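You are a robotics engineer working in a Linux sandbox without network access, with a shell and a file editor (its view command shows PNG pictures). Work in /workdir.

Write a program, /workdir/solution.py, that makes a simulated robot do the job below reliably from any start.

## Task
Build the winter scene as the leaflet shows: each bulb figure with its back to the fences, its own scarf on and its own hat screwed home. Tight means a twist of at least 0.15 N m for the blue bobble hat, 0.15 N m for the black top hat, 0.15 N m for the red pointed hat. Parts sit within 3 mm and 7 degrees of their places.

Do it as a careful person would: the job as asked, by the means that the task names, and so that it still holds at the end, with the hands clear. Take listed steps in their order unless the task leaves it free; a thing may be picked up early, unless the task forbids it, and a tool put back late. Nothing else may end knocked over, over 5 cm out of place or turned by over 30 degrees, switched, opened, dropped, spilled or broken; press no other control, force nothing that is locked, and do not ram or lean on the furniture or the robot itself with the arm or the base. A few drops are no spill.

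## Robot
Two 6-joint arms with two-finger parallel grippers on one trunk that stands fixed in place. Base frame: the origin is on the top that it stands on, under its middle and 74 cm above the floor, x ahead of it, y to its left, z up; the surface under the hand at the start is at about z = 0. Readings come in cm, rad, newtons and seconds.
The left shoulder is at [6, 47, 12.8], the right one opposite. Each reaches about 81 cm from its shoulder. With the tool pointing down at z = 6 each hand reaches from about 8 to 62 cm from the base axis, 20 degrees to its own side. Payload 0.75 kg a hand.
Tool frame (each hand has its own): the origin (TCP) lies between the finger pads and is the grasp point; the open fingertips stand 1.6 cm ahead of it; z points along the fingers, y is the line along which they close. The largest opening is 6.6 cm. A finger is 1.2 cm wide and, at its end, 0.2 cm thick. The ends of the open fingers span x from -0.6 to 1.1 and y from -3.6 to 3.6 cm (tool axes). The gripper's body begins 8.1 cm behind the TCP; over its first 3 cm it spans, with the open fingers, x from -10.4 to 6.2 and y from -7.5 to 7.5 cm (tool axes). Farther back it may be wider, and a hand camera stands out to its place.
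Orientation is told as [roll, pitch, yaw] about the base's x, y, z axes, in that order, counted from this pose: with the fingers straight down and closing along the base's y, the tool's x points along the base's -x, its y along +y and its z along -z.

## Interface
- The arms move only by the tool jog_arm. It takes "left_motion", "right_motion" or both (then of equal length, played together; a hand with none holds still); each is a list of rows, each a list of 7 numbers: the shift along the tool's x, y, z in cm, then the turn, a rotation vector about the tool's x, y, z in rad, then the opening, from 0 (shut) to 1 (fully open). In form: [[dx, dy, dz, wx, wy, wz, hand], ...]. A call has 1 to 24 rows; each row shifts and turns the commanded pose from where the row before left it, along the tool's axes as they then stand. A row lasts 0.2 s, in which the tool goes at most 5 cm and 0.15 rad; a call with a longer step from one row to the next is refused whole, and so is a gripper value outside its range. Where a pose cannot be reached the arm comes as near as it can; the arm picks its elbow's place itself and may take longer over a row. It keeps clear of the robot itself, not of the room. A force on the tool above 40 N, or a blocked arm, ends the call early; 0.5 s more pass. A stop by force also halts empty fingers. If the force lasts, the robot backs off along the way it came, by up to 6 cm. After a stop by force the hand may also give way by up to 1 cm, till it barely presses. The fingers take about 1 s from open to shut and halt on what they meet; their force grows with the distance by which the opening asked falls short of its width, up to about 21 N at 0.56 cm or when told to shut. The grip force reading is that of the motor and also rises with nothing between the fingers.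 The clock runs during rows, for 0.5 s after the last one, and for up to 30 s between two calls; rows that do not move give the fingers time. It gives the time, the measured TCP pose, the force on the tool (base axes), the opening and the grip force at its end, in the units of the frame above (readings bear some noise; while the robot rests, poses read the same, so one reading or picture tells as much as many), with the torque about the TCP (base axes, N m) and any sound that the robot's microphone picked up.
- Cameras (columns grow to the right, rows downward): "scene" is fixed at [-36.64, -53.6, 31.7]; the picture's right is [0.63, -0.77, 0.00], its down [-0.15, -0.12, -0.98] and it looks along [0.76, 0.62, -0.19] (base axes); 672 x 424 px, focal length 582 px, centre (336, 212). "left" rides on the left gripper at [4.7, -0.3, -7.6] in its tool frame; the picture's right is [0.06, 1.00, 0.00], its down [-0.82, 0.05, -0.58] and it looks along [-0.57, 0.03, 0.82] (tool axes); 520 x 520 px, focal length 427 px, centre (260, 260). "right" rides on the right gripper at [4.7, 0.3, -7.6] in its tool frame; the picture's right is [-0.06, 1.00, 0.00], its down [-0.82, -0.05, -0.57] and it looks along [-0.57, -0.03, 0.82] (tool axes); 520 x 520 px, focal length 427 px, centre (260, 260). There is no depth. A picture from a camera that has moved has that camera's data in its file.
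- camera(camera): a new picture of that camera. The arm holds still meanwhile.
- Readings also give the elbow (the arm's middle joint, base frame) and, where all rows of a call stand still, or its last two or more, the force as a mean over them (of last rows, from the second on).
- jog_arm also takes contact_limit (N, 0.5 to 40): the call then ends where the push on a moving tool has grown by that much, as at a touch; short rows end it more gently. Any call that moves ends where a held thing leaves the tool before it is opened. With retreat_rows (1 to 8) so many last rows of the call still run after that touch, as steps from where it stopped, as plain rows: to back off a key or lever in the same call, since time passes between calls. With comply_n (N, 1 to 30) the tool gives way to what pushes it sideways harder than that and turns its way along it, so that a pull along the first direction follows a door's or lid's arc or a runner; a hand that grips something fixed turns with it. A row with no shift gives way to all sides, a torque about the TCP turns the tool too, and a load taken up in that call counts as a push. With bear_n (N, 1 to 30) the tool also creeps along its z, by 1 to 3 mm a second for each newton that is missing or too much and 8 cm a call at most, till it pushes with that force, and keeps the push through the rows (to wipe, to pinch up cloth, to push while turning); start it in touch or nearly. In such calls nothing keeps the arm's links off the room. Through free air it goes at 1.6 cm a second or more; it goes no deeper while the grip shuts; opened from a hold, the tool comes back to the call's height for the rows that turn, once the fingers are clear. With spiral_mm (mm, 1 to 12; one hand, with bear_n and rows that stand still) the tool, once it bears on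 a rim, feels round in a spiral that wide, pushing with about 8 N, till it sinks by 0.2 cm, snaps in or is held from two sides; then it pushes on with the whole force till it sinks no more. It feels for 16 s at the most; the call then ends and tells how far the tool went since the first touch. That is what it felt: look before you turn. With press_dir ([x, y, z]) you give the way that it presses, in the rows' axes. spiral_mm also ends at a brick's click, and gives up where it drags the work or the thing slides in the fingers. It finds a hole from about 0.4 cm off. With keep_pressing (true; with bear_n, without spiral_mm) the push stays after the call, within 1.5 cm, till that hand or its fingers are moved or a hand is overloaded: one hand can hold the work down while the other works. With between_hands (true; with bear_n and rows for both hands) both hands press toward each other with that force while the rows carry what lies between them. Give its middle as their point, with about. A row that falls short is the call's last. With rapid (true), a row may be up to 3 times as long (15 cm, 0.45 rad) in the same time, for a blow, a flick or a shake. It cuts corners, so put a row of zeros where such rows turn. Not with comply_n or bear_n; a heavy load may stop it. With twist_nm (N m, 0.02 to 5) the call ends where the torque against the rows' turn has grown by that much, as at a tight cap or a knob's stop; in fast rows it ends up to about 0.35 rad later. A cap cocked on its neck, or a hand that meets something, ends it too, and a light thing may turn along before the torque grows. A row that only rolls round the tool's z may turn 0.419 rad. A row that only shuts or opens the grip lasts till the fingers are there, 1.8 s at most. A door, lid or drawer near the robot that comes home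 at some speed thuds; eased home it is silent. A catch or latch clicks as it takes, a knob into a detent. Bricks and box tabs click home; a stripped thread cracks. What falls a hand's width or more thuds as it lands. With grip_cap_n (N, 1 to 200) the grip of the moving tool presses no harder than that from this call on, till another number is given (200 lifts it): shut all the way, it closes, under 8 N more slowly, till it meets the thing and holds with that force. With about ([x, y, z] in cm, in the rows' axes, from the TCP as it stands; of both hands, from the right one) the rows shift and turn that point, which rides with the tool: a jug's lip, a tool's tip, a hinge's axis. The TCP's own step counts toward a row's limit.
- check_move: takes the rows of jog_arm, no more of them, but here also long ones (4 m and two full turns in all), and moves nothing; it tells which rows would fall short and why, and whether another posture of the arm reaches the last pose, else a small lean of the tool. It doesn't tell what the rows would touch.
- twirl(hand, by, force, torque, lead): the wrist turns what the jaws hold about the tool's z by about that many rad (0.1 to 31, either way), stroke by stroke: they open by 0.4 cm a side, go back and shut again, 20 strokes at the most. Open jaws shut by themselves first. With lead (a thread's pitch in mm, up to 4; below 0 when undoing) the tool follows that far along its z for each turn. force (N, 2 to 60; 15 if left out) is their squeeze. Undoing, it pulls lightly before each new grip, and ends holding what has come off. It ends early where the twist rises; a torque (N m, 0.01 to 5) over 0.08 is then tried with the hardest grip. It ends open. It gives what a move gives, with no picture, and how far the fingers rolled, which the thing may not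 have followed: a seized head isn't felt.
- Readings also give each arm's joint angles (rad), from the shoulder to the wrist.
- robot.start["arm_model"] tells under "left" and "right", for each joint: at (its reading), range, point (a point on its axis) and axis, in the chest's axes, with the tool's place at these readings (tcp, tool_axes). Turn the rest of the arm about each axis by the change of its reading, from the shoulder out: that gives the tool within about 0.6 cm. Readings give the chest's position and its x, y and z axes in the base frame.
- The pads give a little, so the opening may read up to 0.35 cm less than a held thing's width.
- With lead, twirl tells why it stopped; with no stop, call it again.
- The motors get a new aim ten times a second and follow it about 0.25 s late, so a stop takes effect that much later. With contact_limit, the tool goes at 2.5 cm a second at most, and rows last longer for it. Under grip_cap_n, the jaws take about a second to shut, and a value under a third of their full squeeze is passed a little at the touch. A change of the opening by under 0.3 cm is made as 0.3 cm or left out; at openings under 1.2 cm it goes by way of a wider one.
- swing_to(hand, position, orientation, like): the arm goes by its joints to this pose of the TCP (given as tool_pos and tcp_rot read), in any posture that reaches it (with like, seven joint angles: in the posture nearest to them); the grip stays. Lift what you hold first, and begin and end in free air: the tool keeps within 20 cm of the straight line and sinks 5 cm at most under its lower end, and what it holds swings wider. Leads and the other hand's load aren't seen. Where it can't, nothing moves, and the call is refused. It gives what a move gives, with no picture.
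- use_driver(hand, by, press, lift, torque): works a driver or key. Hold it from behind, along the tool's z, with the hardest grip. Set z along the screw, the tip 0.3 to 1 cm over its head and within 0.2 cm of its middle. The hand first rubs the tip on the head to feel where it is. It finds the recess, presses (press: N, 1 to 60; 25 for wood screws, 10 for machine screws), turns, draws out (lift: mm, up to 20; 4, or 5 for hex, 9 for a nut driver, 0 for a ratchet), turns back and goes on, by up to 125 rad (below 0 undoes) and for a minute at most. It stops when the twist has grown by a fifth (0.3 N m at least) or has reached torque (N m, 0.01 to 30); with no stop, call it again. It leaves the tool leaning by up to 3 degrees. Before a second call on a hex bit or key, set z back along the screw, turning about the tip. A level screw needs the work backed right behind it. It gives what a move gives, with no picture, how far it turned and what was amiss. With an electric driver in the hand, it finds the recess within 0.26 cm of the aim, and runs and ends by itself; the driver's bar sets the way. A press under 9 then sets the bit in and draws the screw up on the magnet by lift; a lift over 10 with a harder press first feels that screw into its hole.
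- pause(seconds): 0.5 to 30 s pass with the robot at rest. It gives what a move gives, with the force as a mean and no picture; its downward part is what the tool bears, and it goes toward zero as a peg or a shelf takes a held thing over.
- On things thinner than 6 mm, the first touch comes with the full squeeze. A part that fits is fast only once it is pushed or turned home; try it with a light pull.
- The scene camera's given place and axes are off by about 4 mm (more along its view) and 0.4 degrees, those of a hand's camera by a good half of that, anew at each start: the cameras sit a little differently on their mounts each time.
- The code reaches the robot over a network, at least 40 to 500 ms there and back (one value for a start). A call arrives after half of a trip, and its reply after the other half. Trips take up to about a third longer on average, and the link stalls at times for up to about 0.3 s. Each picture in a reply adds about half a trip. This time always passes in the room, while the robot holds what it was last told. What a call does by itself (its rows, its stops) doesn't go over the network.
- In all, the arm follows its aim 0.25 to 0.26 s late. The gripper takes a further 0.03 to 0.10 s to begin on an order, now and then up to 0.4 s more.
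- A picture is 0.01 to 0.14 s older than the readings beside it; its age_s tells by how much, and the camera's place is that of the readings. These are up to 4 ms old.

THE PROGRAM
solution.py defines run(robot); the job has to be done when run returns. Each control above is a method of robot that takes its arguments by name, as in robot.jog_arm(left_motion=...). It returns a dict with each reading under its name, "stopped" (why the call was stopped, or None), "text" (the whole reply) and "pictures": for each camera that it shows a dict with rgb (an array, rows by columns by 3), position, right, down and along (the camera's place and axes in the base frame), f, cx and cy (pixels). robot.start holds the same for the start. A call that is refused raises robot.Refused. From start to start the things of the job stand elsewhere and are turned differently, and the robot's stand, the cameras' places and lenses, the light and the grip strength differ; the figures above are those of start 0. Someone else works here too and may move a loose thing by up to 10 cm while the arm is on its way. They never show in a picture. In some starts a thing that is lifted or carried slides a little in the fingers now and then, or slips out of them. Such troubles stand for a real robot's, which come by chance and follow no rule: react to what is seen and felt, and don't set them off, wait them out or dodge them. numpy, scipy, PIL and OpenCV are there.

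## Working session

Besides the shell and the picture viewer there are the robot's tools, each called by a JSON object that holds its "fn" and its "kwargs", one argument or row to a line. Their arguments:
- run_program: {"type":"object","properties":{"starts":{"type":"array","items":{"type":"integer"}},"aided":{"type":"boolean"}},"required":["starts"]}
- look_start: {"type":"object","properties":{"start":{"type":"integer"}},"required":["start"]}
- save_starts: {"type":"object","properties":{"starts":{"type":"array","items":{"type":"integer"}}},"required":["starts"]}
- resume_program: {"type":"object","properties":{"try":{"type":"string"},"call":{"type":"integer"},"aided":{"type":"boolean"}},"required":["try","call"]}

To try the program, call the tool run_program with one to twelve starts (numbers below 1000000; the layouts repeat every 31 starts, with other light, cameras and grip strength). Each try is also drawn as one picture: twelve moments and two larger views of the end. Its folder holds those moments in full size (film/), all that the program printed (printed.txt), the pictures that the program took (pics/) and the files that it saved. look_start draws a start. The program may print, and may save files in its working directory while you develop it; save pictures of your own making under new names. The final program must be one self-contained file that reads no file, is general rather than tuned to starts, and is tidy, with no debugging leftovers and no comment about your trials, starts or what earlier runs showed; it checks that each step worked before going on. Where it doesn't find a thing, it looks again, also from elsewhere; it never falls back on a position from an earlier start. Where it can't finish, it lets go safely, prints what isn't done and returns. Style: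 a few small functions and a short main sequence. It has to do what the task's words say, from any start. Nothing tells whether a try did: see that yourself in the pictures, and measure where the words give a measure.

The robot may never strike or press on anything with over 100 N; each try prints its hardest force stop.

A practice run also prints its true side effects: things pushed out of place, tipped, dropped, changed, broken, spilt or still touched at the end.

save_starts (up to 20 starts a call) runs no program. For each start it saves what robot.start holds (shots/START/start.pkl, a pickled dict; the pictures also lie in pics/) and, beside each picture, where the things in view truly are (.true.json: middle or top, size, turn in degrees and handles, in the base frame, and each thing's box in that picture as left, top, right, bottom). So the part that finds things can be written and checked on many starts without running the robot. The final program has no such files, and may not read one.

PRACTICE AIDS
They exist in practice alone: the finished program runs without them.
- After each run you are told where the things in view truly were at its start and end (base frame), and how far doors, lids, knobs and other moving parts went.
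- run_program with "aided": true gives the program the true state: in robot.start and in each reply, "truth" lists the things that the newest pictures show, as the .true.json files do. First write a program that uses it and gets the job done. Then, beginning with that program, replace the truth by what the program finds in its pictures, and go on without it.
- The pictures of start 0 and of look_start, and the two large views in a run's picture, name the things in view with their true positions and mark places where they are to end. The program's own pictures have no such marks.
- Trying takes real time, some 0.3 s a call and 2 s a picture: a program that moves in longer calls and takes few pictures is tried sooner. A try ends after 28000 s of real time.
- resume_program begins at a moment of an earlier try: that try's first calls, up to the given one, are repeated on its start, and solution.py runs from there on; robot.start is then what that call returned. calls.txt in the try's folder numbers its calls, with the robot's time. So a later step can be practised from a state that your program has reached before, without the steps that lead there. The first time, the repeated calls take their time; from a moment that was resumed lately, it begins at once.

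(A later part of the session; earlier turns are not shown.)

```bash
cd /workdir; cat src/k_see.py src/d_arm.py
```

```text
# ---------------------------------------------------------------- looking about

PLAQUE_GUESSES = ((32, 5, 0), (28, -10, 0), (28, 20, 0))
TABLE_POINTS = ((26, -12), (26, -32), (46, -32), (46, -12), (44, 6), (24, 6), (26, 26), (26, 46), (48, 46), (48, 26))


def calibrate_arms(scene):
    """Finds the plaque and, from its looks from many sides, the errors of both arms. Returns the views."""
    plaque, sightings, views, odd = scene.plaque, [], [], False
    for k in range(48):
        wanting = [arm for arm in scene.arms if sum(view.arm is arm for view, *_ in sightings) < 8]
        if not wanting:
            break
        arm, own = wanting[0], [view for view in views if view.arm is wanting[0]]
        if not views or views[-1].arm is not arm:
            park(scene, scene.other(arm))
        target, distances = (PLAQUE_GUESSES[k % 3], (38,)) if plaque.pose is None else (plaque.pose[:3, 3], (32, 38))
        view = look(scene, arm, target, distances, (65, 50, 75)[k % 3] * DEG, own, [plaque])
        views += [view] if view else []
        fit = view and sight_plaque(view, plaque.pose)
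        if fit:
            sightings.append((view, inv(view.pose) @ fit.pose, fit.information))
            plaque.pose, misses = calibrate(scene.arms, sightings, fit.pose)
            if misses.max() > 15:  # once, the sighting is bad; twice running, the plaque has been moved
                sightings = sightings[-1:] if odd else sightings[:-1]
                plaque.pose, _ = calibrate(scene.arms, sightings, plaque.pose)
            odd = misses.max() > 15 and not odd
    else:
        raise Trouble("the plaque is not found")
    for view in views:
        view.place()
    for arm in scene.arms:
        arm.table_colour = table_colour([view for view, *_ in sightings if view.arm is arm], plaque.pose)
    return views


def look_at(scene, points, distances, slope, earlier=(), without=(), floor=13.0):
    """A list with a picture of the points by an empty hand: the nearer one, till it has had its turns."""
    def cost(arm):
        return length(arm.chain.shoulder - np.atleast_2d(points)[0]) + 25 * max(sum(view.arm is arm for view in earlier) - 2, 0)

    for arm in sorted(scene.arms, key=cost):
        mate = scene.other(arm)
        for make_way in () if arm.load else (False,) if mate.load else (False, True):
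            if make_way:
                park(scene, mate)
            view = look(scene, arm, points, distances, slope * DEG, earlier, without, floor)
            if view:
                return [view]
    return []


def look_over(scene, spots):
    """Two pictures of each of these spots on the table."""
    views = []
    for x, y in spots:
        first = look_at(scene, (x, y, 3), (34, 40), 70, (), scene.things)
        views += first + look_at(scene, (x, y, 3), (34, 40), 50, first, scene.things)
    return views


def find_in(scene, thing, views, near):
    """Finds the thing in the views, first near a point and then anywhere; returns whether it is found."""
    fit = find(thing, views, scene.pieces(), near, 18)
    if fit.merit < SURE + 0.05:
        fit = max(fit, find(thing, views, scene.pieces()), key=lambda fit: fit.merit)
    return thing.adopt(fit)


def survey(scene):
    """Looks over the whole table and finds what is on it, the most striking things first."""
    views = calibrate_arms(scene) + look_over(scene, TABLE_POINTS)
    views += [view for y in (-8, 18) for view in look_at(scene, (58, y, 8), (46,), 35)]
    (penguin, snowman, elf), scarves, (bobble_hat, top_hat, pointed_hat), fences, trees = scene.steps
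    scene.ground, scene.furniture = Ground(views), []
    found = [thing.middle for thing in scarves if thing.adopt(find(thing, views, scene.pieces()))]
    scene.furniture = scene.ground.furniture(views, np.median(found or [(30, -20, 0)], 0))
    for thing in (bobble_hat, pointed_hat, *trees, elf, snowman, penguin, top_hat, *fences):
        _, board_pose = scene.furniture[0 if thing.snug else 1]
        find_in(scene, thing, views, board_pose[:3, 3])


def follow_plaque(scene):
    """Looks whether the plaque has been moved; a new place is believed once a second picture bears it out."""
    plaque, others, views, places = scene.plaque, scene.pieces([scene.plaque]), [], [scene.plaque.pose]
    for _ in range(8):
        for view in look_at(scene, carry(places[-1], PLAQUE.rim[::12] + 0.2 * UP), (38, 45), 65, views, [plaque]):
            for T in places:
                fit = fit_outline(PLAQUE, T, [view], doubt(0.02, 0.4, 0.004, 0.1), others, (9, 7, 5, 4, 3, 2, 2))
                apart = length(carry(fit.pose, PLAQUE.rim) - carry(T, PLAQUE.rim)).max()
                if fit.good(18, 0.75) and apart < 0.5:
                    scene.move_base(plaque, T if apart < 0.3 else flattened(fit.pose))
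                    return
            fit = sight_plaque(view, plaque.pose, others)
            if fit:
                places.append(fit_outline(PLAQUE, flattened(fit.pose), [view], doubt(0.05, 1, 0.0005, 0.01), others).pose)
            views.append(view)
    raise Trouble("the plaque is not seen")


def inspect(scene, thing):
    """Looks closely at a thing, at a figure till its face shows; returns whether it is about where it was thought to be."""
    views, others, there = [], scene.pieces([thing]), False
    for count in range(1, 7):
        points = carry(thing.pose, thing.shape.points[::len(thing.shape.points) // 10])
        views += look_at(scene, points, (24, 30, 37), 45, views, [thing, thing.base, *scene.riders(thing)])
        if count > 1 and views:
            fit = find_near(thing, views, others)
            if fit.merit < SURE + 0.2 and thing.middle[2] < 7:
                fit = max(fit, find(thing, views, others, thing.middle, 3.5), key=lambda fit: fit.merit)
            there = thing.adopt(fit)
            faceless = thing.shape.marks and lean(thing.pose) < 45 * DEG and not thing.face_seen
            if (fit.merit > SURE or count > 3) and not (there and faceless):
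                break
    return there


def locate(scene, thing):
    """Makes sure where a thing is; one that is gone is sought near where it was, then all over the table."""
    if thing.pose is not None and inspect(scene, thing):
        return
    thing.lose()
    for near in (None,) if thing.last_seen is None else (thing.last_seen, None):
        views = look_over(scene, TABLE_POINTS if near is None else near[:2] + grid((-5, 5), (-5, 5)))
        if thing.adopt(find(thing, views, scene.pieces(), near, 16)) and inspect(scene, thing):
            return
        thing.lose()
    raise Trouble(f"the {thing.name} is not found")


def last_look(scene, arm, thing):
    """Corrects the thing's pose by what the hand sees that is about to take it. One picture tells nothing of distance."""
    view, others = scene.picture(arm), scene.pieces([thing])
    across = axes_along(thing.middle - view.eye)[:, :2]
    guesses = [shift(*across @ step) @ thing.pose for step in grid(*[(0, -0.45, 0.45)] * 2)]
    fits = [fit_outline(thing.shape, T, [view], doubt(0.01, 0.1), others, (12, 8, 5, 3)) for T in guesses]
    masked = masks_for(thing, thing.pose, [view], others)
    for fit in fits:
        fit.likeness = likeness(thing.shape, fit.pose[None], masked)[0]
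    moves = [(carry(fit.pose, thing.shape.middle) - thing.middle) @ across for fit in fits]
    fit, move = max(zip(fits, moves), key=lambda pair: pair[0].support + pair[0].likeness - 0.3 * pair[1] @ pair[1])
    if fit.likeness < 0.05 and fit.support < 0.4:
        raise Trouble(f"the {thing.name} is no longer where it was")
    thing.pose = shift(*across @ move) @ thing.pose
    return fit


def lined_up(scene, base, views, others, focus):
    """Finds where the plaque or a figure now stands, and returns the views corrected so that each has it just there."""
    upright = doubt(0.02, 0.3, 0.0005, 0.01) if base is scene.plaque else doubt(0.01, 0.15, 0.004, 0.02)
    fit = fit_outline(base.shape, base.pose, views, upright, others, (9, 7, 5, 3, 3))
    if not fit.good(30, 0.3):
        raise Trouble(f"the {base.name} is no longer where it was")
    scene.move_base(base, fit.pose)
    fits = [fit_outline(base.shape, base.pose, [view], doubt(0.25 * DEG, 0.1), others, (5, 3, 2, 2), focus=focus) for view in views]
    return [view.moved(base.pose @ inv(fit.pose)) for view, fit in zip(views, fits)]


def fit_load(arm, views, others, turn, move):
    """The fit of what the arm holds, which may have slid by about this much; it is truest at the tips."""
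    shape, guess = arm.load.shape, arm.tool @ arm.grip
    masked = [(view, view.unexplained(view.robot[1:3])) for view in views]
    fit = max((fit_outline(shape, guess, views, doubt(2 * turn, 2 * move), others, (9, 7, 5, 4, 3, 2), start)
               for start in poses_near(shape, guess, masked, turn, move)), key=lambda fit: fit.count)
    fit.pose = fit_outline(shape, fit.pose, views, doubt(0.15, 0.3, 0.004), others, (4, 3, 2, 2),
                           focus=carry(fit.pose, arm.load.tips)).pose
    return fit


def sight_load(scene, arm, base=None):
    """Measures how the held thing lies in the fingers, as seen against the base that it is to go into or onto."""
    thing, T, views = arm.load, arm.tool @ arm.grip, []
    points = np.r_[carry(T, thing.shape.points[::len(thing.shape.points) // 12]), [T[:3, 3] - UP] * 6]
    for turn, move in ((0.1, 0.4), (0.3, 1.0)):
        for _ in range(2):
            views += look_at(scene, points, (19, 24, 30, 38), 28, views, [thing, base], 7.5)
        arm.check_load()
        seen = views + [scene.picture(arm)]
        if base:
            seen = lined_up(scene, base, seen, scene.pieces([scene.plaque, base]) + [(thing.shape, T)], carry(T, thing.tips) - UP)
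        seen = [view.moved(arm.tool @ inv(view.tools[arm])) for view in seen]
        fit = fit_load(arm, seen, scene.pieces([scene.plaque]), turn, move)
        if fit.good(50, 0.38):
            arm.grip = inv(arm.tool) @ fit.pose
            return
    raise Unseen(f"the {thing.name} is not seen well in the fingers")


def has_come_along(scene, arm):
    """Whether the held hat has caught its thread and lifted its figure, as the figure's scarf shows."""
    hat, ring = arm.load, scene.riders(arm.load.base)[0]
    views = look_at(scene, carry(ring.pose, ring.shape.points[::12]), (24, 30, 38), 28, (), [hat, hat.base, ring], 7.5)
    lifted = shift(*(arm.tool @ arm.grip - hat.places()[0])[:3, 3]) @ ring.pose
    down, up = likeness(ring.shape, np.array([ring.pose, lifted]), masks_for(ring, ring.pose, views, scene.pieces([ring])))
    return up > down + 0.05


def review(scene):
    """Looks over what has been placed; what is in doubt no longer counts as placed."""
    follow_plaque(scene)
    views = []
    for x in (-8, 8, -8, 8):
        views += look_at(scene, carry(scene.plaque.pose, (x, 0, 7)), (32, 38), 45, views, scene.things)
    for thing in scene.things:
        if thing.placed:
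            thing.settle()
    for thing in scene.things:
        if thing.placed and not scene.covered(thing):
            fit = find_near(thing, views, scene.pieces([thing]))
            thing.placed = fit.merit > SURE and thing.in_place(fit.pose)


# ---------------------------------------------------------------- arm

OPENING = 6.6
FRICTION_LAG = np.array([0.3, 0.55, 0.6, 0.25, 0.25, 0.45]) * DEG
ERROR_SPREAD = np.r_[np.array([0.8, 0.3, 0.35, 3, 1.5, 3.5, 0.17, 0.17, 0.17]) * DEG, 0.17, 0.17, 0.17,
                     0.3 * DEG, 0.3 * DEG, 0.3, 0.3, 0.1]


class Link:
    """The robot, and its newest readings of both arms."""

    def __init__(self, robot):
        self.robot, self.start, self.reply = robot, robot.start, robot.start

    def call(self, control, **arguments):
        self.reply = getattr(self.robot, control)(**arguments)
        return self.reply


class Arm:
    """One arm. Its aim and readings are in the motors' terms; all other poses are true ones, that is, calibrated."""

    def __init__(self, link, side):
        self.link, self.side = link, side
        self.motors, self.chain = (Chain(link.start["arm_model"][side], np.array(link.start["chest position"]))
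                                   for _ in range(2))
        self.foot = ARM_BASE, shift(*self.chain.shoulder[:2])
        self.mount = self.lens = inv(self.read_pose()) @ camera_pose(link.start["pictures"][side])
        self.errors = np.zeros(len(ERROR_SPREAD))
        self.sag, self.way = np.zeros(6), np.zeros(6)
        self.aim, self.opening = self.read_pose(), min(self.width, OPENING)
        self.load = self.grip = self.table_colour = None
        self.booked = []  # postures that the other arm has to leave room for

    def read(self, name):
        return np.array(self.link.reply[f"{self.side}_{name}"])

    def read_pose(self):
        return pose(Rotation.from_euler("xyz", self.read("tcp_rot")).as_matrix() @ FINGERS_DOWN,
                    self.read("tool_pos"))

    @property
    def width(self):
        return float(self.read("grip_width"))

    @property
    def q(self):
        return self.motors.solve(self.read_pose())

    @property
    def tool(self):
        return self.chain.tool(self.q)

    @property
    def lead(self):
        """How far the aim lies from where the tool has got to."""
        return self.aim[:3, 3] - self.read_pose()[:3, 3]

    def assume(self, errors):
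        """Takes these joint offsets and errors of the camera's mount and of the arm's stand as true."""
        self.errors, self.chain.offsets, self.lens = errors, errors[:6], nudged(self.mount, errors[6:12])
        self.chain.stand = nudged(shift(*self.chain.shoulder), np.insert(errors[12:], 2, 0))

    def pieces(self, q=None, width=None):
        """The shapes and poses of the hand, the limbs and what the hand holds."""
        elbow, wrist, tool = self.chain.links(self.q if q is None else q)
        limbs = [(LIMB, pose(axes_along(b - a), a)) for a, b in ((self.chain.shoulder, elbow), (elbow, wrist))]
        load = [(self.load.shape, tool @ self.grip)] if self.load else []
        return hand_pieces(tool, self.width if width is None else width) + limbs + load

    def jog(self, steps, **options):
        """Plays steps of the aim (turn, shift); returns whether they all ran as asked."""
        for first in range(0, len(steps), 24):
            part = steps[first:first + 24]
            rows = [[*map(float, s[3:]), *map(float, s[:3]), self.opening / OPENING] for s in part]
            reply = self.link.call("jog_arm", **{f"{self.side}_motion": rows}, **options)
            for step in part:
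                self.aim = nudged(self.aim, step)
            cut_short = reply["stopped"] or "out of reach" in reply["text"]
            if cut_short:
                self.forget_aim()
            self.check_load()
            if cut_short:
                return False
        return True

    def check_load(self):
        thing = self.load
        if thing and (self.width < 0.55 * thing.width_in(self.grip) or "left the tool" in (self.link.reply["stopped"] or "")):
            thing.pose, self.load = self.tool @ self.grip, None
            thing.lose()
            raise Dropped(f"the {thing.name} has slipped out of the fingers")

    def forget_aim(self):
        self.aim = self.read_pose()
        self.sag, self.way = np.zeros(6), np.zeros(6)

    def steps_through(self, aims, pace):
        """Row steps that take the aim through these joint angles, none longer than the pace; short ones at full stretch."""
        steps, here = [], self.aim
        start = self.motors.solve(here)
        for end in aims:
            longest = min(pace, 0.3 + 16 * (min(start[2], end[2]) - self.motors.crook) ** 2)
            for count in itertools.count(1):
                poses = [here] + [self.motors.tool(start + (end - start) * (k + 1) / count) for k in range(count)]
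                leg = np.array([step_between(a, b) for a, b in zip(poses, poses[1:])])
                if length(leg[:, :3]).max() < 0.145 and length(leg[:, 3:]).max() < longest:
                    break
            steps += list(leg)
            start, here = end, poses[-1]
        return steps

    def aim_for(self, q):
        """The aim that holds the joints at q: it leads by what friction and weight take."""
        return q + self.sag + self.way * FRICTION_LAG

    def follow(self, path, pace=3.5, still=0, **options):
        """Follows a path of joint angles."""
        before, aims = self.q, []
        for q in path:
            moving = np.abs(q - before) > 0.15 * DEG
            self.way = np.where(moving, np.sign(q - before), self.way)
            aims.append(self.aim_for(q))
            before = np.where(moving, q, before)
        return self.jog(self.steps_through(aims, pace) + [np.zeros(6)] * still, **options)

    def learn(self, share=0.7):
        """Notes how far the joints have come to rest from their aim, in free air."""
        self.sag += share * (self.motors.solve(self.aim) - self.aim_for(self.q))

    def relax(self):
        """Brings the aim back to where the arm is, so that it presses on nothing."""
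        self.way = np.zeros(6)
        self.follow([self.q])

    def slide(self, offsets, **options):
        """Shifts the aim, a row for each of these offsets from where it is now; the hand keeps its direction."""
        steps = np.diff([np.zeros(3), *offsets], axis=0) @ self.aim[:3, :3]
        return self.jog([np.r_[0, 0, 0, step] for step in steps], **options)

    def set_opening(self, width, **options):
        self.opening = float(np.clip(width, 0, OPENING))
        self.jog([np.zeros(6)], **options)

    def picture(self):
        shot = self.link.robot.camera(camera=self.side)["pictures"][self.side]
        return View(self, shot)
```

```bash
cd /workdir; cat src/f_move.py src/j_plan.py
```

```text
# ---------------------------------------------------------------- moving among things

LOOKING_AXES = [hand_axes(*angles) for angles in grid(np.arange(0, 360, 20), np.arange(-75, 76, 15), (-20, 0, 20)) * DEG]


def gap_between(moving, fixed, enough=5.0):
    """The least distance from the moving pieces to the fixed ones, up to what is enough."""
    for shape, T in moving:
        middle = carry(T, shape.middle)
        near = [(s, S) for s, S in fixed if length(carry(S, s.middle) - middle) < s.radius + shape.radius + enough]
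        points = carry(T, shape.points) if near else None
        for other, S in near:
            local = (points - S[:3, 3]) @ S[:3, :3]
            local = local[(np.abs(local - other.middle) < other.half + max(enough, 0)).all(1)]
            enough = min(enough, other.distance(local).min(initial=enough))
    return enough


def lowest(pieces):
    """The height of the pieces' lowest point, leaving out the limbs."""
    return min(T[2, 3] + (shape.points @ T[2, :3]).min() for shape, T in pieces if shape is not LIMB)


def straight(chain, A, B, step=1.0):
    """Joint angles along the straight way between two tool poses."""
    way = step_between(A, B)
    count = 1 + int(max(length(way[3:]) / step, length(way[:3]) / 0.1))
    return [chain.solve(nudged(A, way * (k + 1) / count)) for k in range(count)]


def joint_distance(a, b):
    """About the longest way that a point of the hand travels between two postures."""
    return length((a - b) * [50, 50, 40, 22, 22, 11])


def route(arm, goal, obstacles, margin, height=13.0):
    """Postures that lead to the goal by free air: clear of the obstacles and well above the table."""
    ends = [arm.q, goal]

    def room_at(q):
        pieces = arm.pieces(q)
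        return np.array([gap_between(pieces, obstacles, margin), min(lowest(pieces[:3]), lowest(pieces) + height / 2)])

    rooms = [room_at(q) for q in ends]

    def free(q):
        """Near its ends the way may be about as tight and as low as they are."""
        near_ends = [room - 0.1 + np.array([0.05, 0.25]) * joint_distance(q, end) for room, end in zip(rooms, ends)]
        return (room_at(q) >= np.min([(margin, height), *near_ends], 0)).all()

    def open_way(a, b):
        shares = np.linspace(0, 1, 2 + int(joint_distance(a, b) / 2.5))[1:]
        return all(free(a + (b - a) * s) for s in np.random.default_rng(0).permutation(shares))

    def stops_near(q):
        """The posture itself, then ever more raised and drawn back ones that can be reached from it."""
        yield q
        T, inward = arm.chain.tool(q), unit(arm.chain.shoulder - arm.chain.tool(q)[:3, 3]) * [1, 1, 0]
        for up, back, tip in ((6, 0, 0), (6, 0, 0.3), (6, 4, 0), (12, 5, 0), (12, 0, 0.5), (12, 12, 0), (20, 10, 0.4),
                              (2, 12, 0), (25, 20, 0.5)):
            stop = arm.chain.solve(pose(rot(tip * np.cross(UP, inward)) @ T[:3, :3], T[:3, 3] + up * UP + back * inward))
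            stop = arm.chain.eased(q + wrap(stop - q))
            if open_way(q, stop):
                yield stop

    firsts, lasts = [], []
    for first, last in itertools.zip_longest(stops_near(ends[0]), stops_near(goal)):
        known = len(firsts), len(lasts)
        firsts += [] if first is None else [first]
        lasts += [] if last is None else [last]
        for (i, a), (j, b) in itertools.product(enumerate(firsts), enumerate(lasts)):
            if (i >= known[0] or j >= known[1]) and open_way(a, b):
                return [a] * (i > 0) + [b] * (j > 0) + [goal]
    return None


def travel(scene, arm, goal):
    """Takes the arm to a posture by free air, slowly where that is narrow; returns whether it got there."""
    for margin, pace in ((2.5, 3.5), (1.5, 1.5)):
        stops = route(arm, goal, scene.obstacles(arm), margin)
        if stops:
            break
    else:
        return False
    arm.booked = []
    if not arm.follow([q for stop in stops for q in (stop, stop, stop)], pace):
        if scene.link.reply["stopped"]:
            raise Trouble(f"the {arm.side} arm was stopped on its way")
        return False
    arm.learn()
    return True


def park(scene, arm):
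    """Draws the arm back to its own side; returns whether it got there."""
    homes = (pose(hand_axes(0, -20 * DEG), (32, side * arm.chain.shoulder[1], z)) for side, z in ((0.95, 30), (0.8, 36)))
    return any(travel(scene, arm, arm.chain.solve(home)) for home in homes)


def go_to(scene, arm, goal, later=()):
    """Takes the arm to a posture, and the other arm out of its way, also for the postures that come later."""
    mate = scene.other(arm)
    mate.booked = []
    in_the_way = not mate.load and min(gap_between(arm.pieces(q), mate.pieces(), 4) for q in (goal, *later)) < 4
    if in_the_way or not travel(scene, arm, goal):
        if mate.load or not (park(scene, mate) and travel(scene, arm, goal)):
            raise Trouble(f"the {arm.side} arm finds no way")
    for _ in range(3):
        if joint_distance(arm.q, goal) > 0.6:
            arm.follow([goal], still=1)
            arm.learn()
    arm.booked = list(later)


def glide(arm, T, pace=1.0, **options):
    """Moves the tool in a straight line."""
    return arm.follow(straight(arm.chain, arm.tool, T, pace), 1.5 * pace, **options)


def ease_to(arm, T, legs=(0.4, 0.7, 1)):
    """Glides to a pose in legs that take up what the joints lag; returns False where something is in the way."""
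    start = arm.tool
    for share in legs:
        goal = nudged(start, share * step_between(start, T))
        glide(arm, goal, 0.7, still=1)
        if length(step_between(arm.tool, goal)[3:]) > 1.1:
            return False
        arm.learn()
    return True


def edge_to(arm, T):
    """Takes up, by small steps of the aim, what the tool still lacks to a pose; above all, it is not to be too deep."""
    most = np.repeat((0.08, 1.0), 3)
    for _ in range(8):
        miss = step_between(arm.tool, T)
        if length(arm.lead) > 1.4 or (length(miss[:3]) < 2 * DEG and length(miss[3:]) < 0.35 and miss[5] > -0.2):
            return
        arm.jog([np.clip(miss, -most, most)])


def viewpoints(arm, target, distance):
    """Postures, with the camera's place, that have the target just clear of the fingertips."""
    sight = carry(arm.lens, distance * unit(np.array([0, -0.22, 1.0])))
    tools = np.array([pose(R, target - R @ sight) for R in LOOKING_AXES])
    postures = arm.chain.solve(tools)
    within = (arm.chain.eased(postures) == postures).all(1)
    return zip(postures[within], (tools @ arm.lens)[within, :3, 3])


def look(scene, arm, points, distances=(30,), slope=60 * DEG, earlier=(), without=(), floor=13.0):
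    """Takes a picture of the points from a clear place, looking down at about the slope and unlike the earlier views."""
    points = np.atleast_2d(points)
    target, obstacles, options, here = points.mean(0), scene.obstacles(arm), [], arm.q
    screens = scene.screens(arm, without)
    if arm.opening < OPENING:
        arm.set_opening(OPENING)
    for rank, distance in enumerate(distances):
        for q, eye in viewpoints(arm, target, distance):
            way = unit(eye - target)
            alike = sum(np.exp(-(length(way - unit(view.eye - target)) / 0.8) ** 2) for view in earlier)
            cost = 2 * (np.arcsin(way[2]) - slope) ** 2 + 3 * alike + 0.15 * rank + joint_distance(q, here) / 300
            options.append((cost, q, eye))
    good = []
    for cost, q, eye in sorted(options, key=lambda option: option[0]):
        if len(good) > 3 and cost > good[3][0]:
            break
        if lowest(arm.pieces(q)) > floor and gap_between(arm.pieces(q), obstacles, 2.5) >= 2.5:
            covered = hidden(eye, points, screens).mean()
            good = sorted(good + [(cost + 3 * covered, q)] * int(covered < 0.8), key=lambda option: option[0])
    for _, q in good[:8]:
        if travel(scene, arm, q):
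            return scene.picture(arm)
    return None


# ---------------------------------------------------------------- planning

MEETINGS = np.array([pose(R, (x, 0, 29)) for x in (27, 35) for R in Rotation.random(900, random_state=0).as_matrix()])


@dataclass
class Move:
    """One hand takes a thing and brings it somewhere."""
    arm: Arm
    grip: np.ndarray  # the thing's pose in the tool's frame
    start: np.ndarray = None
    end: np.ndarray = None
    last: bool = False


def grips_of(thing, firm):
    """The grips in which the shut fingers touch the thing only where they pinch it, and a cost for each."""
    grips, costs = [], []
    pinches = [pinch for pinch in thing.pinches if pinch.firm == firm]
    for (rank, pinch), pitch in itertools.product(enumerate(pinches), np.arange(-140, 141, 10) * DEG):
        fingers = hand_pieces(inv(pinch.grip(0, pitch)), pinch.width + 0.4)
        if gap_between(fingers, [(thing.shape, np.eye(4))], 1) > 0:
            for turn in ANY_TURN if thing.shape.marks else (0,):
                grips.append(pinch.grip(turn * DEG, pitch))
                costs.append(abs(pitch) + 0.3 * rank)
    return np.array(grips), np.array(costs)


def rise_for(thing):
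    """How far above its place a thing is held before it goes in."""
    return thing.depth + (1.8 if thing.snug else 1.0)


def lift_for(thing):
    """How far a thing is lifted straight up from where it rests: from a figure, till it is clear of it."""
    return max(2.6, rise_for(thing) if thing.pose[2, 3] > 5 else 0)


class Holds:
    """The ways for an arm to hold a thing, in each of some grips, at any of some poses.

    For each it has three postures: at the pose, risen above it, and with the fingers drawn off.
    """

    def __init__(self, arm, thing, poses, grips, rise, obstacles, ease=1.0):
        self.arm, self.thing, self.poses, self.grips, self.obstacles, self.ease = arm, thing, poses, grips, obstacles, ease
        T = np.array(poses)[:, None] @ np.linalg.inv(grips)
        spans = [carry(grip, thing.shape.points) for grip in grips]
        back = np.array([shift(z=span[np.abs(span[:, 0]) < 2, 2].min(initial=0) - 2.4) for span in spans])
        leaning = arm.chain.solve(np.array([T @ back @ pose(rot_y(lean)) for lean in (0, 0.2, -0.2)]))
        first_easy = np.minimum(arm.chain.slack(leaning), 0.1).argmax(0)
        off = np.take_along_axis(leaning, first_easy[None, ..., None], 0)[0]
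        self.postures = np.stack([arm.chain.solve(T), arm.chain.solve(shift(z=rise) @ T), off], -2)
        slack = arm.chain.slack(self.postures).min(-1)
        bend = self.postures[..., 2].min(-1) - arm.chain.crook
        strains = (0.6 * np.arccos(np.clip(-T[..., 2, 2], -1, 1)) ** 2 + 4 * np.maximum(0.4 - slack, 0) ** 2
                   + 12 * np.maximum(0.65 - bend, 0) ** 2 + 50 * ease * np.maximum(0.53 - bend, 0) ** 2)
        easy = (slack > 0.025 + 0.035 * ease) & (np.ptp(self.postures, axis=-2).max(-1) < 0.9)
        self.strains, self.known = np.where(easy, strains, np.inf), {}

    def crowding(self, p, g, also=()):
        """A cost for how near the open hand comes to other things; infinite if it would touch."""
        at, _, off = self.postures[p, g]
        cost, obstacles = 0, [*self.obstacles, *also]
        for q in (at, (at + off) / 2, off):
            hand, *fingers, upper, fore = self.arm.pieces(q, self.thing.jaws_for(self.grips[g], self.poses[p]))[:5]
            tips = gap_between(fingers, obstacles, min(1.2, lowest(fingers) + 0.1))
            body = gap_between([hand, upper, fore], obstacles, min(lowest([hand]), gap_between([hand], [self.arm.foot], 3.7) - 0.7))
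            if tips < 0.25 * self.ease - 0.1 or body < 0.5 * self.ease + 0.15:
                return np.inf
            cost = max(cost, (1.2 - tips) ** 2 + 0.2 * (3 - body) ** 2)
        return cost

    def best(self, g=0):
        """For a grip: the least cost, and the index of the pose that has it."""
        if g not in self.known:
            self.known[g] = (np.inf, 0)
            for p in np.argsort(self.strains[:, g]):
                if not self.strains[p, g] < self.known[g][0] - 0.05:
                    break
                self.known[g] = min(self.known[g], (self.strains[p, g] + self.crowding(p, g), p))
        return self.known[g]

    def pose_for(self, g):
        return self.poses[self.best(g)[1]]


def postures_for(arm, thing, T, grip, rise=0.0):
    """The arm's postures that hold the thing at a pose, risen above it, and with the fingers drawn off."""
    return Holds(arm, thing, [T], [grip], rise, []).postures[0, 0]


def upright_at(spot):
    return [pose(rot_z(turn * DEG), (*spot[:2], 0)) for turn in ANY_TURN]


def rests(scene, thing, lying, count=12):
    """Ways to set the thing down on bare table within easy reach of one arm or both, each a list of poses."""
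    radius = 1 + (thing.shape.radius if lying else length(thing.shape.half[:2]))
    free = scene.ground.free_spots(radius)
    free = free[np.min([shape.distance(carry(inv(T), free + UP)) for shape, T in scene.around(thing)], 0) > radius]
    far = np.array([np.abs(length((free - arm.chain.shoulder)[:, :2]) - 42) for arm in scene.arms])
    costs = np.array([far.min(0) + 0.15 * length(free - thing.middle), far.max(0)]) + np.maximum(18 - free[:, 0], 0)
    for k in range(count if len(free) else 0):
        spot = free[costs[k % 2].argmin()]
        costs += 100 * (length(free - spot) < 6)
        for way in range(0, 360, 60) if lying and thing.tilts else ():
            yield [shift(*spot) @ T for T in resting(thing.shape, thing.tilts[-1:], (way,), (90, 270))]
        if not lying:
            yield upright_at(spot)


class Planner:
    """Finds ways to bring a thing to its place, where needed by way of the table or from hand to hand."""

    def __init__(self, scene, thing, ease, firm=True):
        self.scene, self.thing, self.ease, self.obstacles = scene, thing, ease, scene.around(thing)
        self.grips, self.costs = grips_of(thing, firm)
        variety = 0.4 * max(thing.troubles - 1, 0)  # after repeated trouble, other grips get a chance
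        self.costs += np.random.default_rng(thing.troubles).normal(0, variety, len(self.costs))
        self.lying, start = lean(thing.pose) > 45 * DEG, thing.pose
        if self.lying and thing.shape is not FENCE:  # a round thing's roll is counted from the top
            start = start @ pose(rot_z(np.arctan2(start[2, 1], start[2, 0])))
        self.takes, self.puts = self.holds(thing.alike(start), lift_for(thing)), self.holds(thing.places(), rise_for(thing))

    def holds(self, poses, rise=2.6):
        return [Holds(arm, self.thing, poses, self.grips, rise, self.obstacles, self.ease) for arm in self.scene.arms]

    def move(self, takes, puts, limit):
        """The cheapest move of one hand that costs less than the limit, or None."""
        best = None
        for take, put in zip(takes, puts):
            least = self.costs + take.strains.min(0) + put.strains.min(0)
            for g in np.argsort(least):
                if not least[g] < limit - 0.1:
                    break
                cost = self.costs[g] + take.best(g)[0]
                if cost < limit and cost + put.best(g)[0] < limit:
                    limit = cost + put.best(g)[0]
                    best = Move(take.arm, self.grips[g], take.pose_for(g), put.pose_for(g), puts is self.puts)
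        return best

    def direct(self, limit):
        face_unknown = self.thing.shape.marks and self.lying
        move = None if face_unknown else self.move(self.takes, self.puts, limit)
        return move and [move]

    def goes_on(self, rest, limit):
        """Whether the thing can be taken from this pose to its place or, if it lies, at least be stood up."""
        takes = self.holds(self.thing.alike(rest))
        if lean(rest) > 45 * DEG and self.thing.stands and self.move(takes, self.holds(upright_at(rest[:2, 3])), limit):
            return True
        return bool(self.move(takes, self.puts, limit))

    def by_table(self, limit, lying=False, onward=None):
        """A move that sets the thing down where it can be taken anew, in the grips of this planner or of the onward one."""
        for ends in rests(self.scene, self.thing, lying) if (self.lying if lying else self.thing.stands) else ():
            move = self.move(self.takes, self.holds(ends), limit)
            if move and (onward or self).goes_on(move.end, limit):
                return [move]
        return None

    def meeting(self, giver, first, second):
        """A pose in the air at which the thing can go from this arm's grip to the other's, as each of them has it."""
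        thing, taker = self.thing, self.scene.other(giver)
        for grip in thing.alike(second)[::1 + len(thing.fits) // 10]:
            if gap_between(*(hand_pieces(inv(g), thing.jaws_for(g, MEETINGS[0])) for g in (first, grip)), 0.9) < 0.9:
                continue
            give, take = (Holds(arm, thing, MEETINGS, [g], 0, self.obstacles) for arm, g in ((giver, first), (taker, grip)))
            strains = (give.strains + take.strains)[:, 0]
            for p in np.argsort(strains)[:6]:
                if strains[p] + sum(a.crowding(p, 0, b.arm.pieces(b.postures[p, 0, 0], 2)[:5])
                                    for a, b in ((give, take), (take, give))) < 6:
                    return MEETINGS[p], MEETINGS[p] @ inv(grip) @ second
        return None

    def ends(self, all_holds):
        """Each way to take the thing or to put it in, as a move that stays where it is, with its cost."""
        last = all_holds is self.puts
        for holds, (g, grip) in itertools.product(all_holds, enumerate(self.grips)):
            yield holds.best(g)[0] + last * self.costs[g], Move(holds.arm, grip, holds.pose_for(g), holds.pose_for(g), last)

    def linked(self, moves):
        """Lets each of the moves end where the next one can take over; returns whether that is possible."""
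        for give, take in itertools.pairwise(moves):
            meeting = self.meeting(give.arm, give.grip, take.grip)
            if not meeting:
                return False
            give.end, take.start = meeting
        return True

    def by_hand(self, limit, onward=None):
        """Moves between which the thing goes to the other hand and, if need be, back; the later ones in the onward grips."""
        onward = onward or self
        pairs = () if self.thing.stands else itertools.product(self.ends(self.takes), onward.ends(onward.puts))
        options = sorted(((a + b, first, last) for (a, first), (b, last) in pairs if a + b < limit), key=lambda option: option[0])
        across = [[first, last] for _, first, last in options if first.arm is not last.arm]
        there_and_back = ([first, Move(self.scene.other(first.arm), grip), last]
                          for _, first, last in options if first.arm is last.arm for grip in onward.grips[np.argsort(onward.costs)])
        return next(filter(self.linked, [*across, *itertools.islice(there_and_back, 1500)]), None)


def plan_moves(scene, thing):
    """The next moves on the thing's way to its place."""
    for ease, limit in ((1, 5), (0.2, 7.5)):
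        planner = Planner(scene, thing, ease)
        moves = (planner.direct(limit - 1.3) or planner.by_table(limit - 1.3) or planner.direct(limit) or planner.by_table(limit)
                 or planner.by_hand(limit + 2) or planner.by_table(limit, lying=True))
        if not (moves or thing.pinches[-1].firm):
            makeshift = Planner(scene, thing, ease, False)
            moves = (makeshift.by_table(limit, False, planner) or makeshift.by_hand(limit + 2, planner)
                     or makeshift.by_table(limit, True, planner))
        if moves:
            return moves
    raise Trouble(f"there is no way to bring the {thing.name} to its place")


def plaque_slack(scene, T):
    """With the plaque at this pose: how easily the hats and fences are reached from straight above."""
    spots = [carry(T, (*pocket, 13.3)) for pocket in PLAQUE.POCKETS] + [carry(T, (x, 5, z)) for x in (-4.7, 4.7) for z in (7, 10)]
    slacks = []
    for arm in scene.arms:
        tools = [pose(hand_axes(np.arctan2(*(spot - arm.chain.shoulder)[1::-1])), spot) for spot in spots]
        slacks.append(arm.chain.slack(arm.chain.solve(np.array(tools))))
    return np.max(slacks, 0).min()


def better_plaque_pose(scene):
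    """A free pose near the plaque's own at which the arms reach it well, or None if it lies well enough."""
    def cost(T):
        step = step_between(scene.plaque.pose, T)
        return 0.004 * length(step[3:]) + 0.06 * length(step[:3]) - min(plaque_slack(scene, T), 0.12)

    if plaque_slack(scene, scene.plaque.pose) > 0.085:
        return None
    others = scene.around(scene.plaque)
    steps = [(x, y, turn) for x, y, turn in grid(np.arange(-4, 4.1, 0.5), np.arange(-4, 4.1, 0.5), (-18, -9, 0, 9, 18))
             if np.hypot(x, y) < 4.05]
    for T in sorted((scene.plaque.pose @ pose(rot_z(turn * DEG), (x, y, 0)) for x, y, turn in steps), key=cost):
        if cost(T) > cost(scene.plaque.pose) - 0.01:
            break
        way = step_between(scene.plaque.pose, T)
        gaps = [gap_between([(PLAQUE, nudged(scene.plaque.pose, share * way))], others, 1) for share in (0, 0.5, 1)]
        if min(gaps[1:]) >= min(gaps[0], 0.9):
            return T
    return None
```

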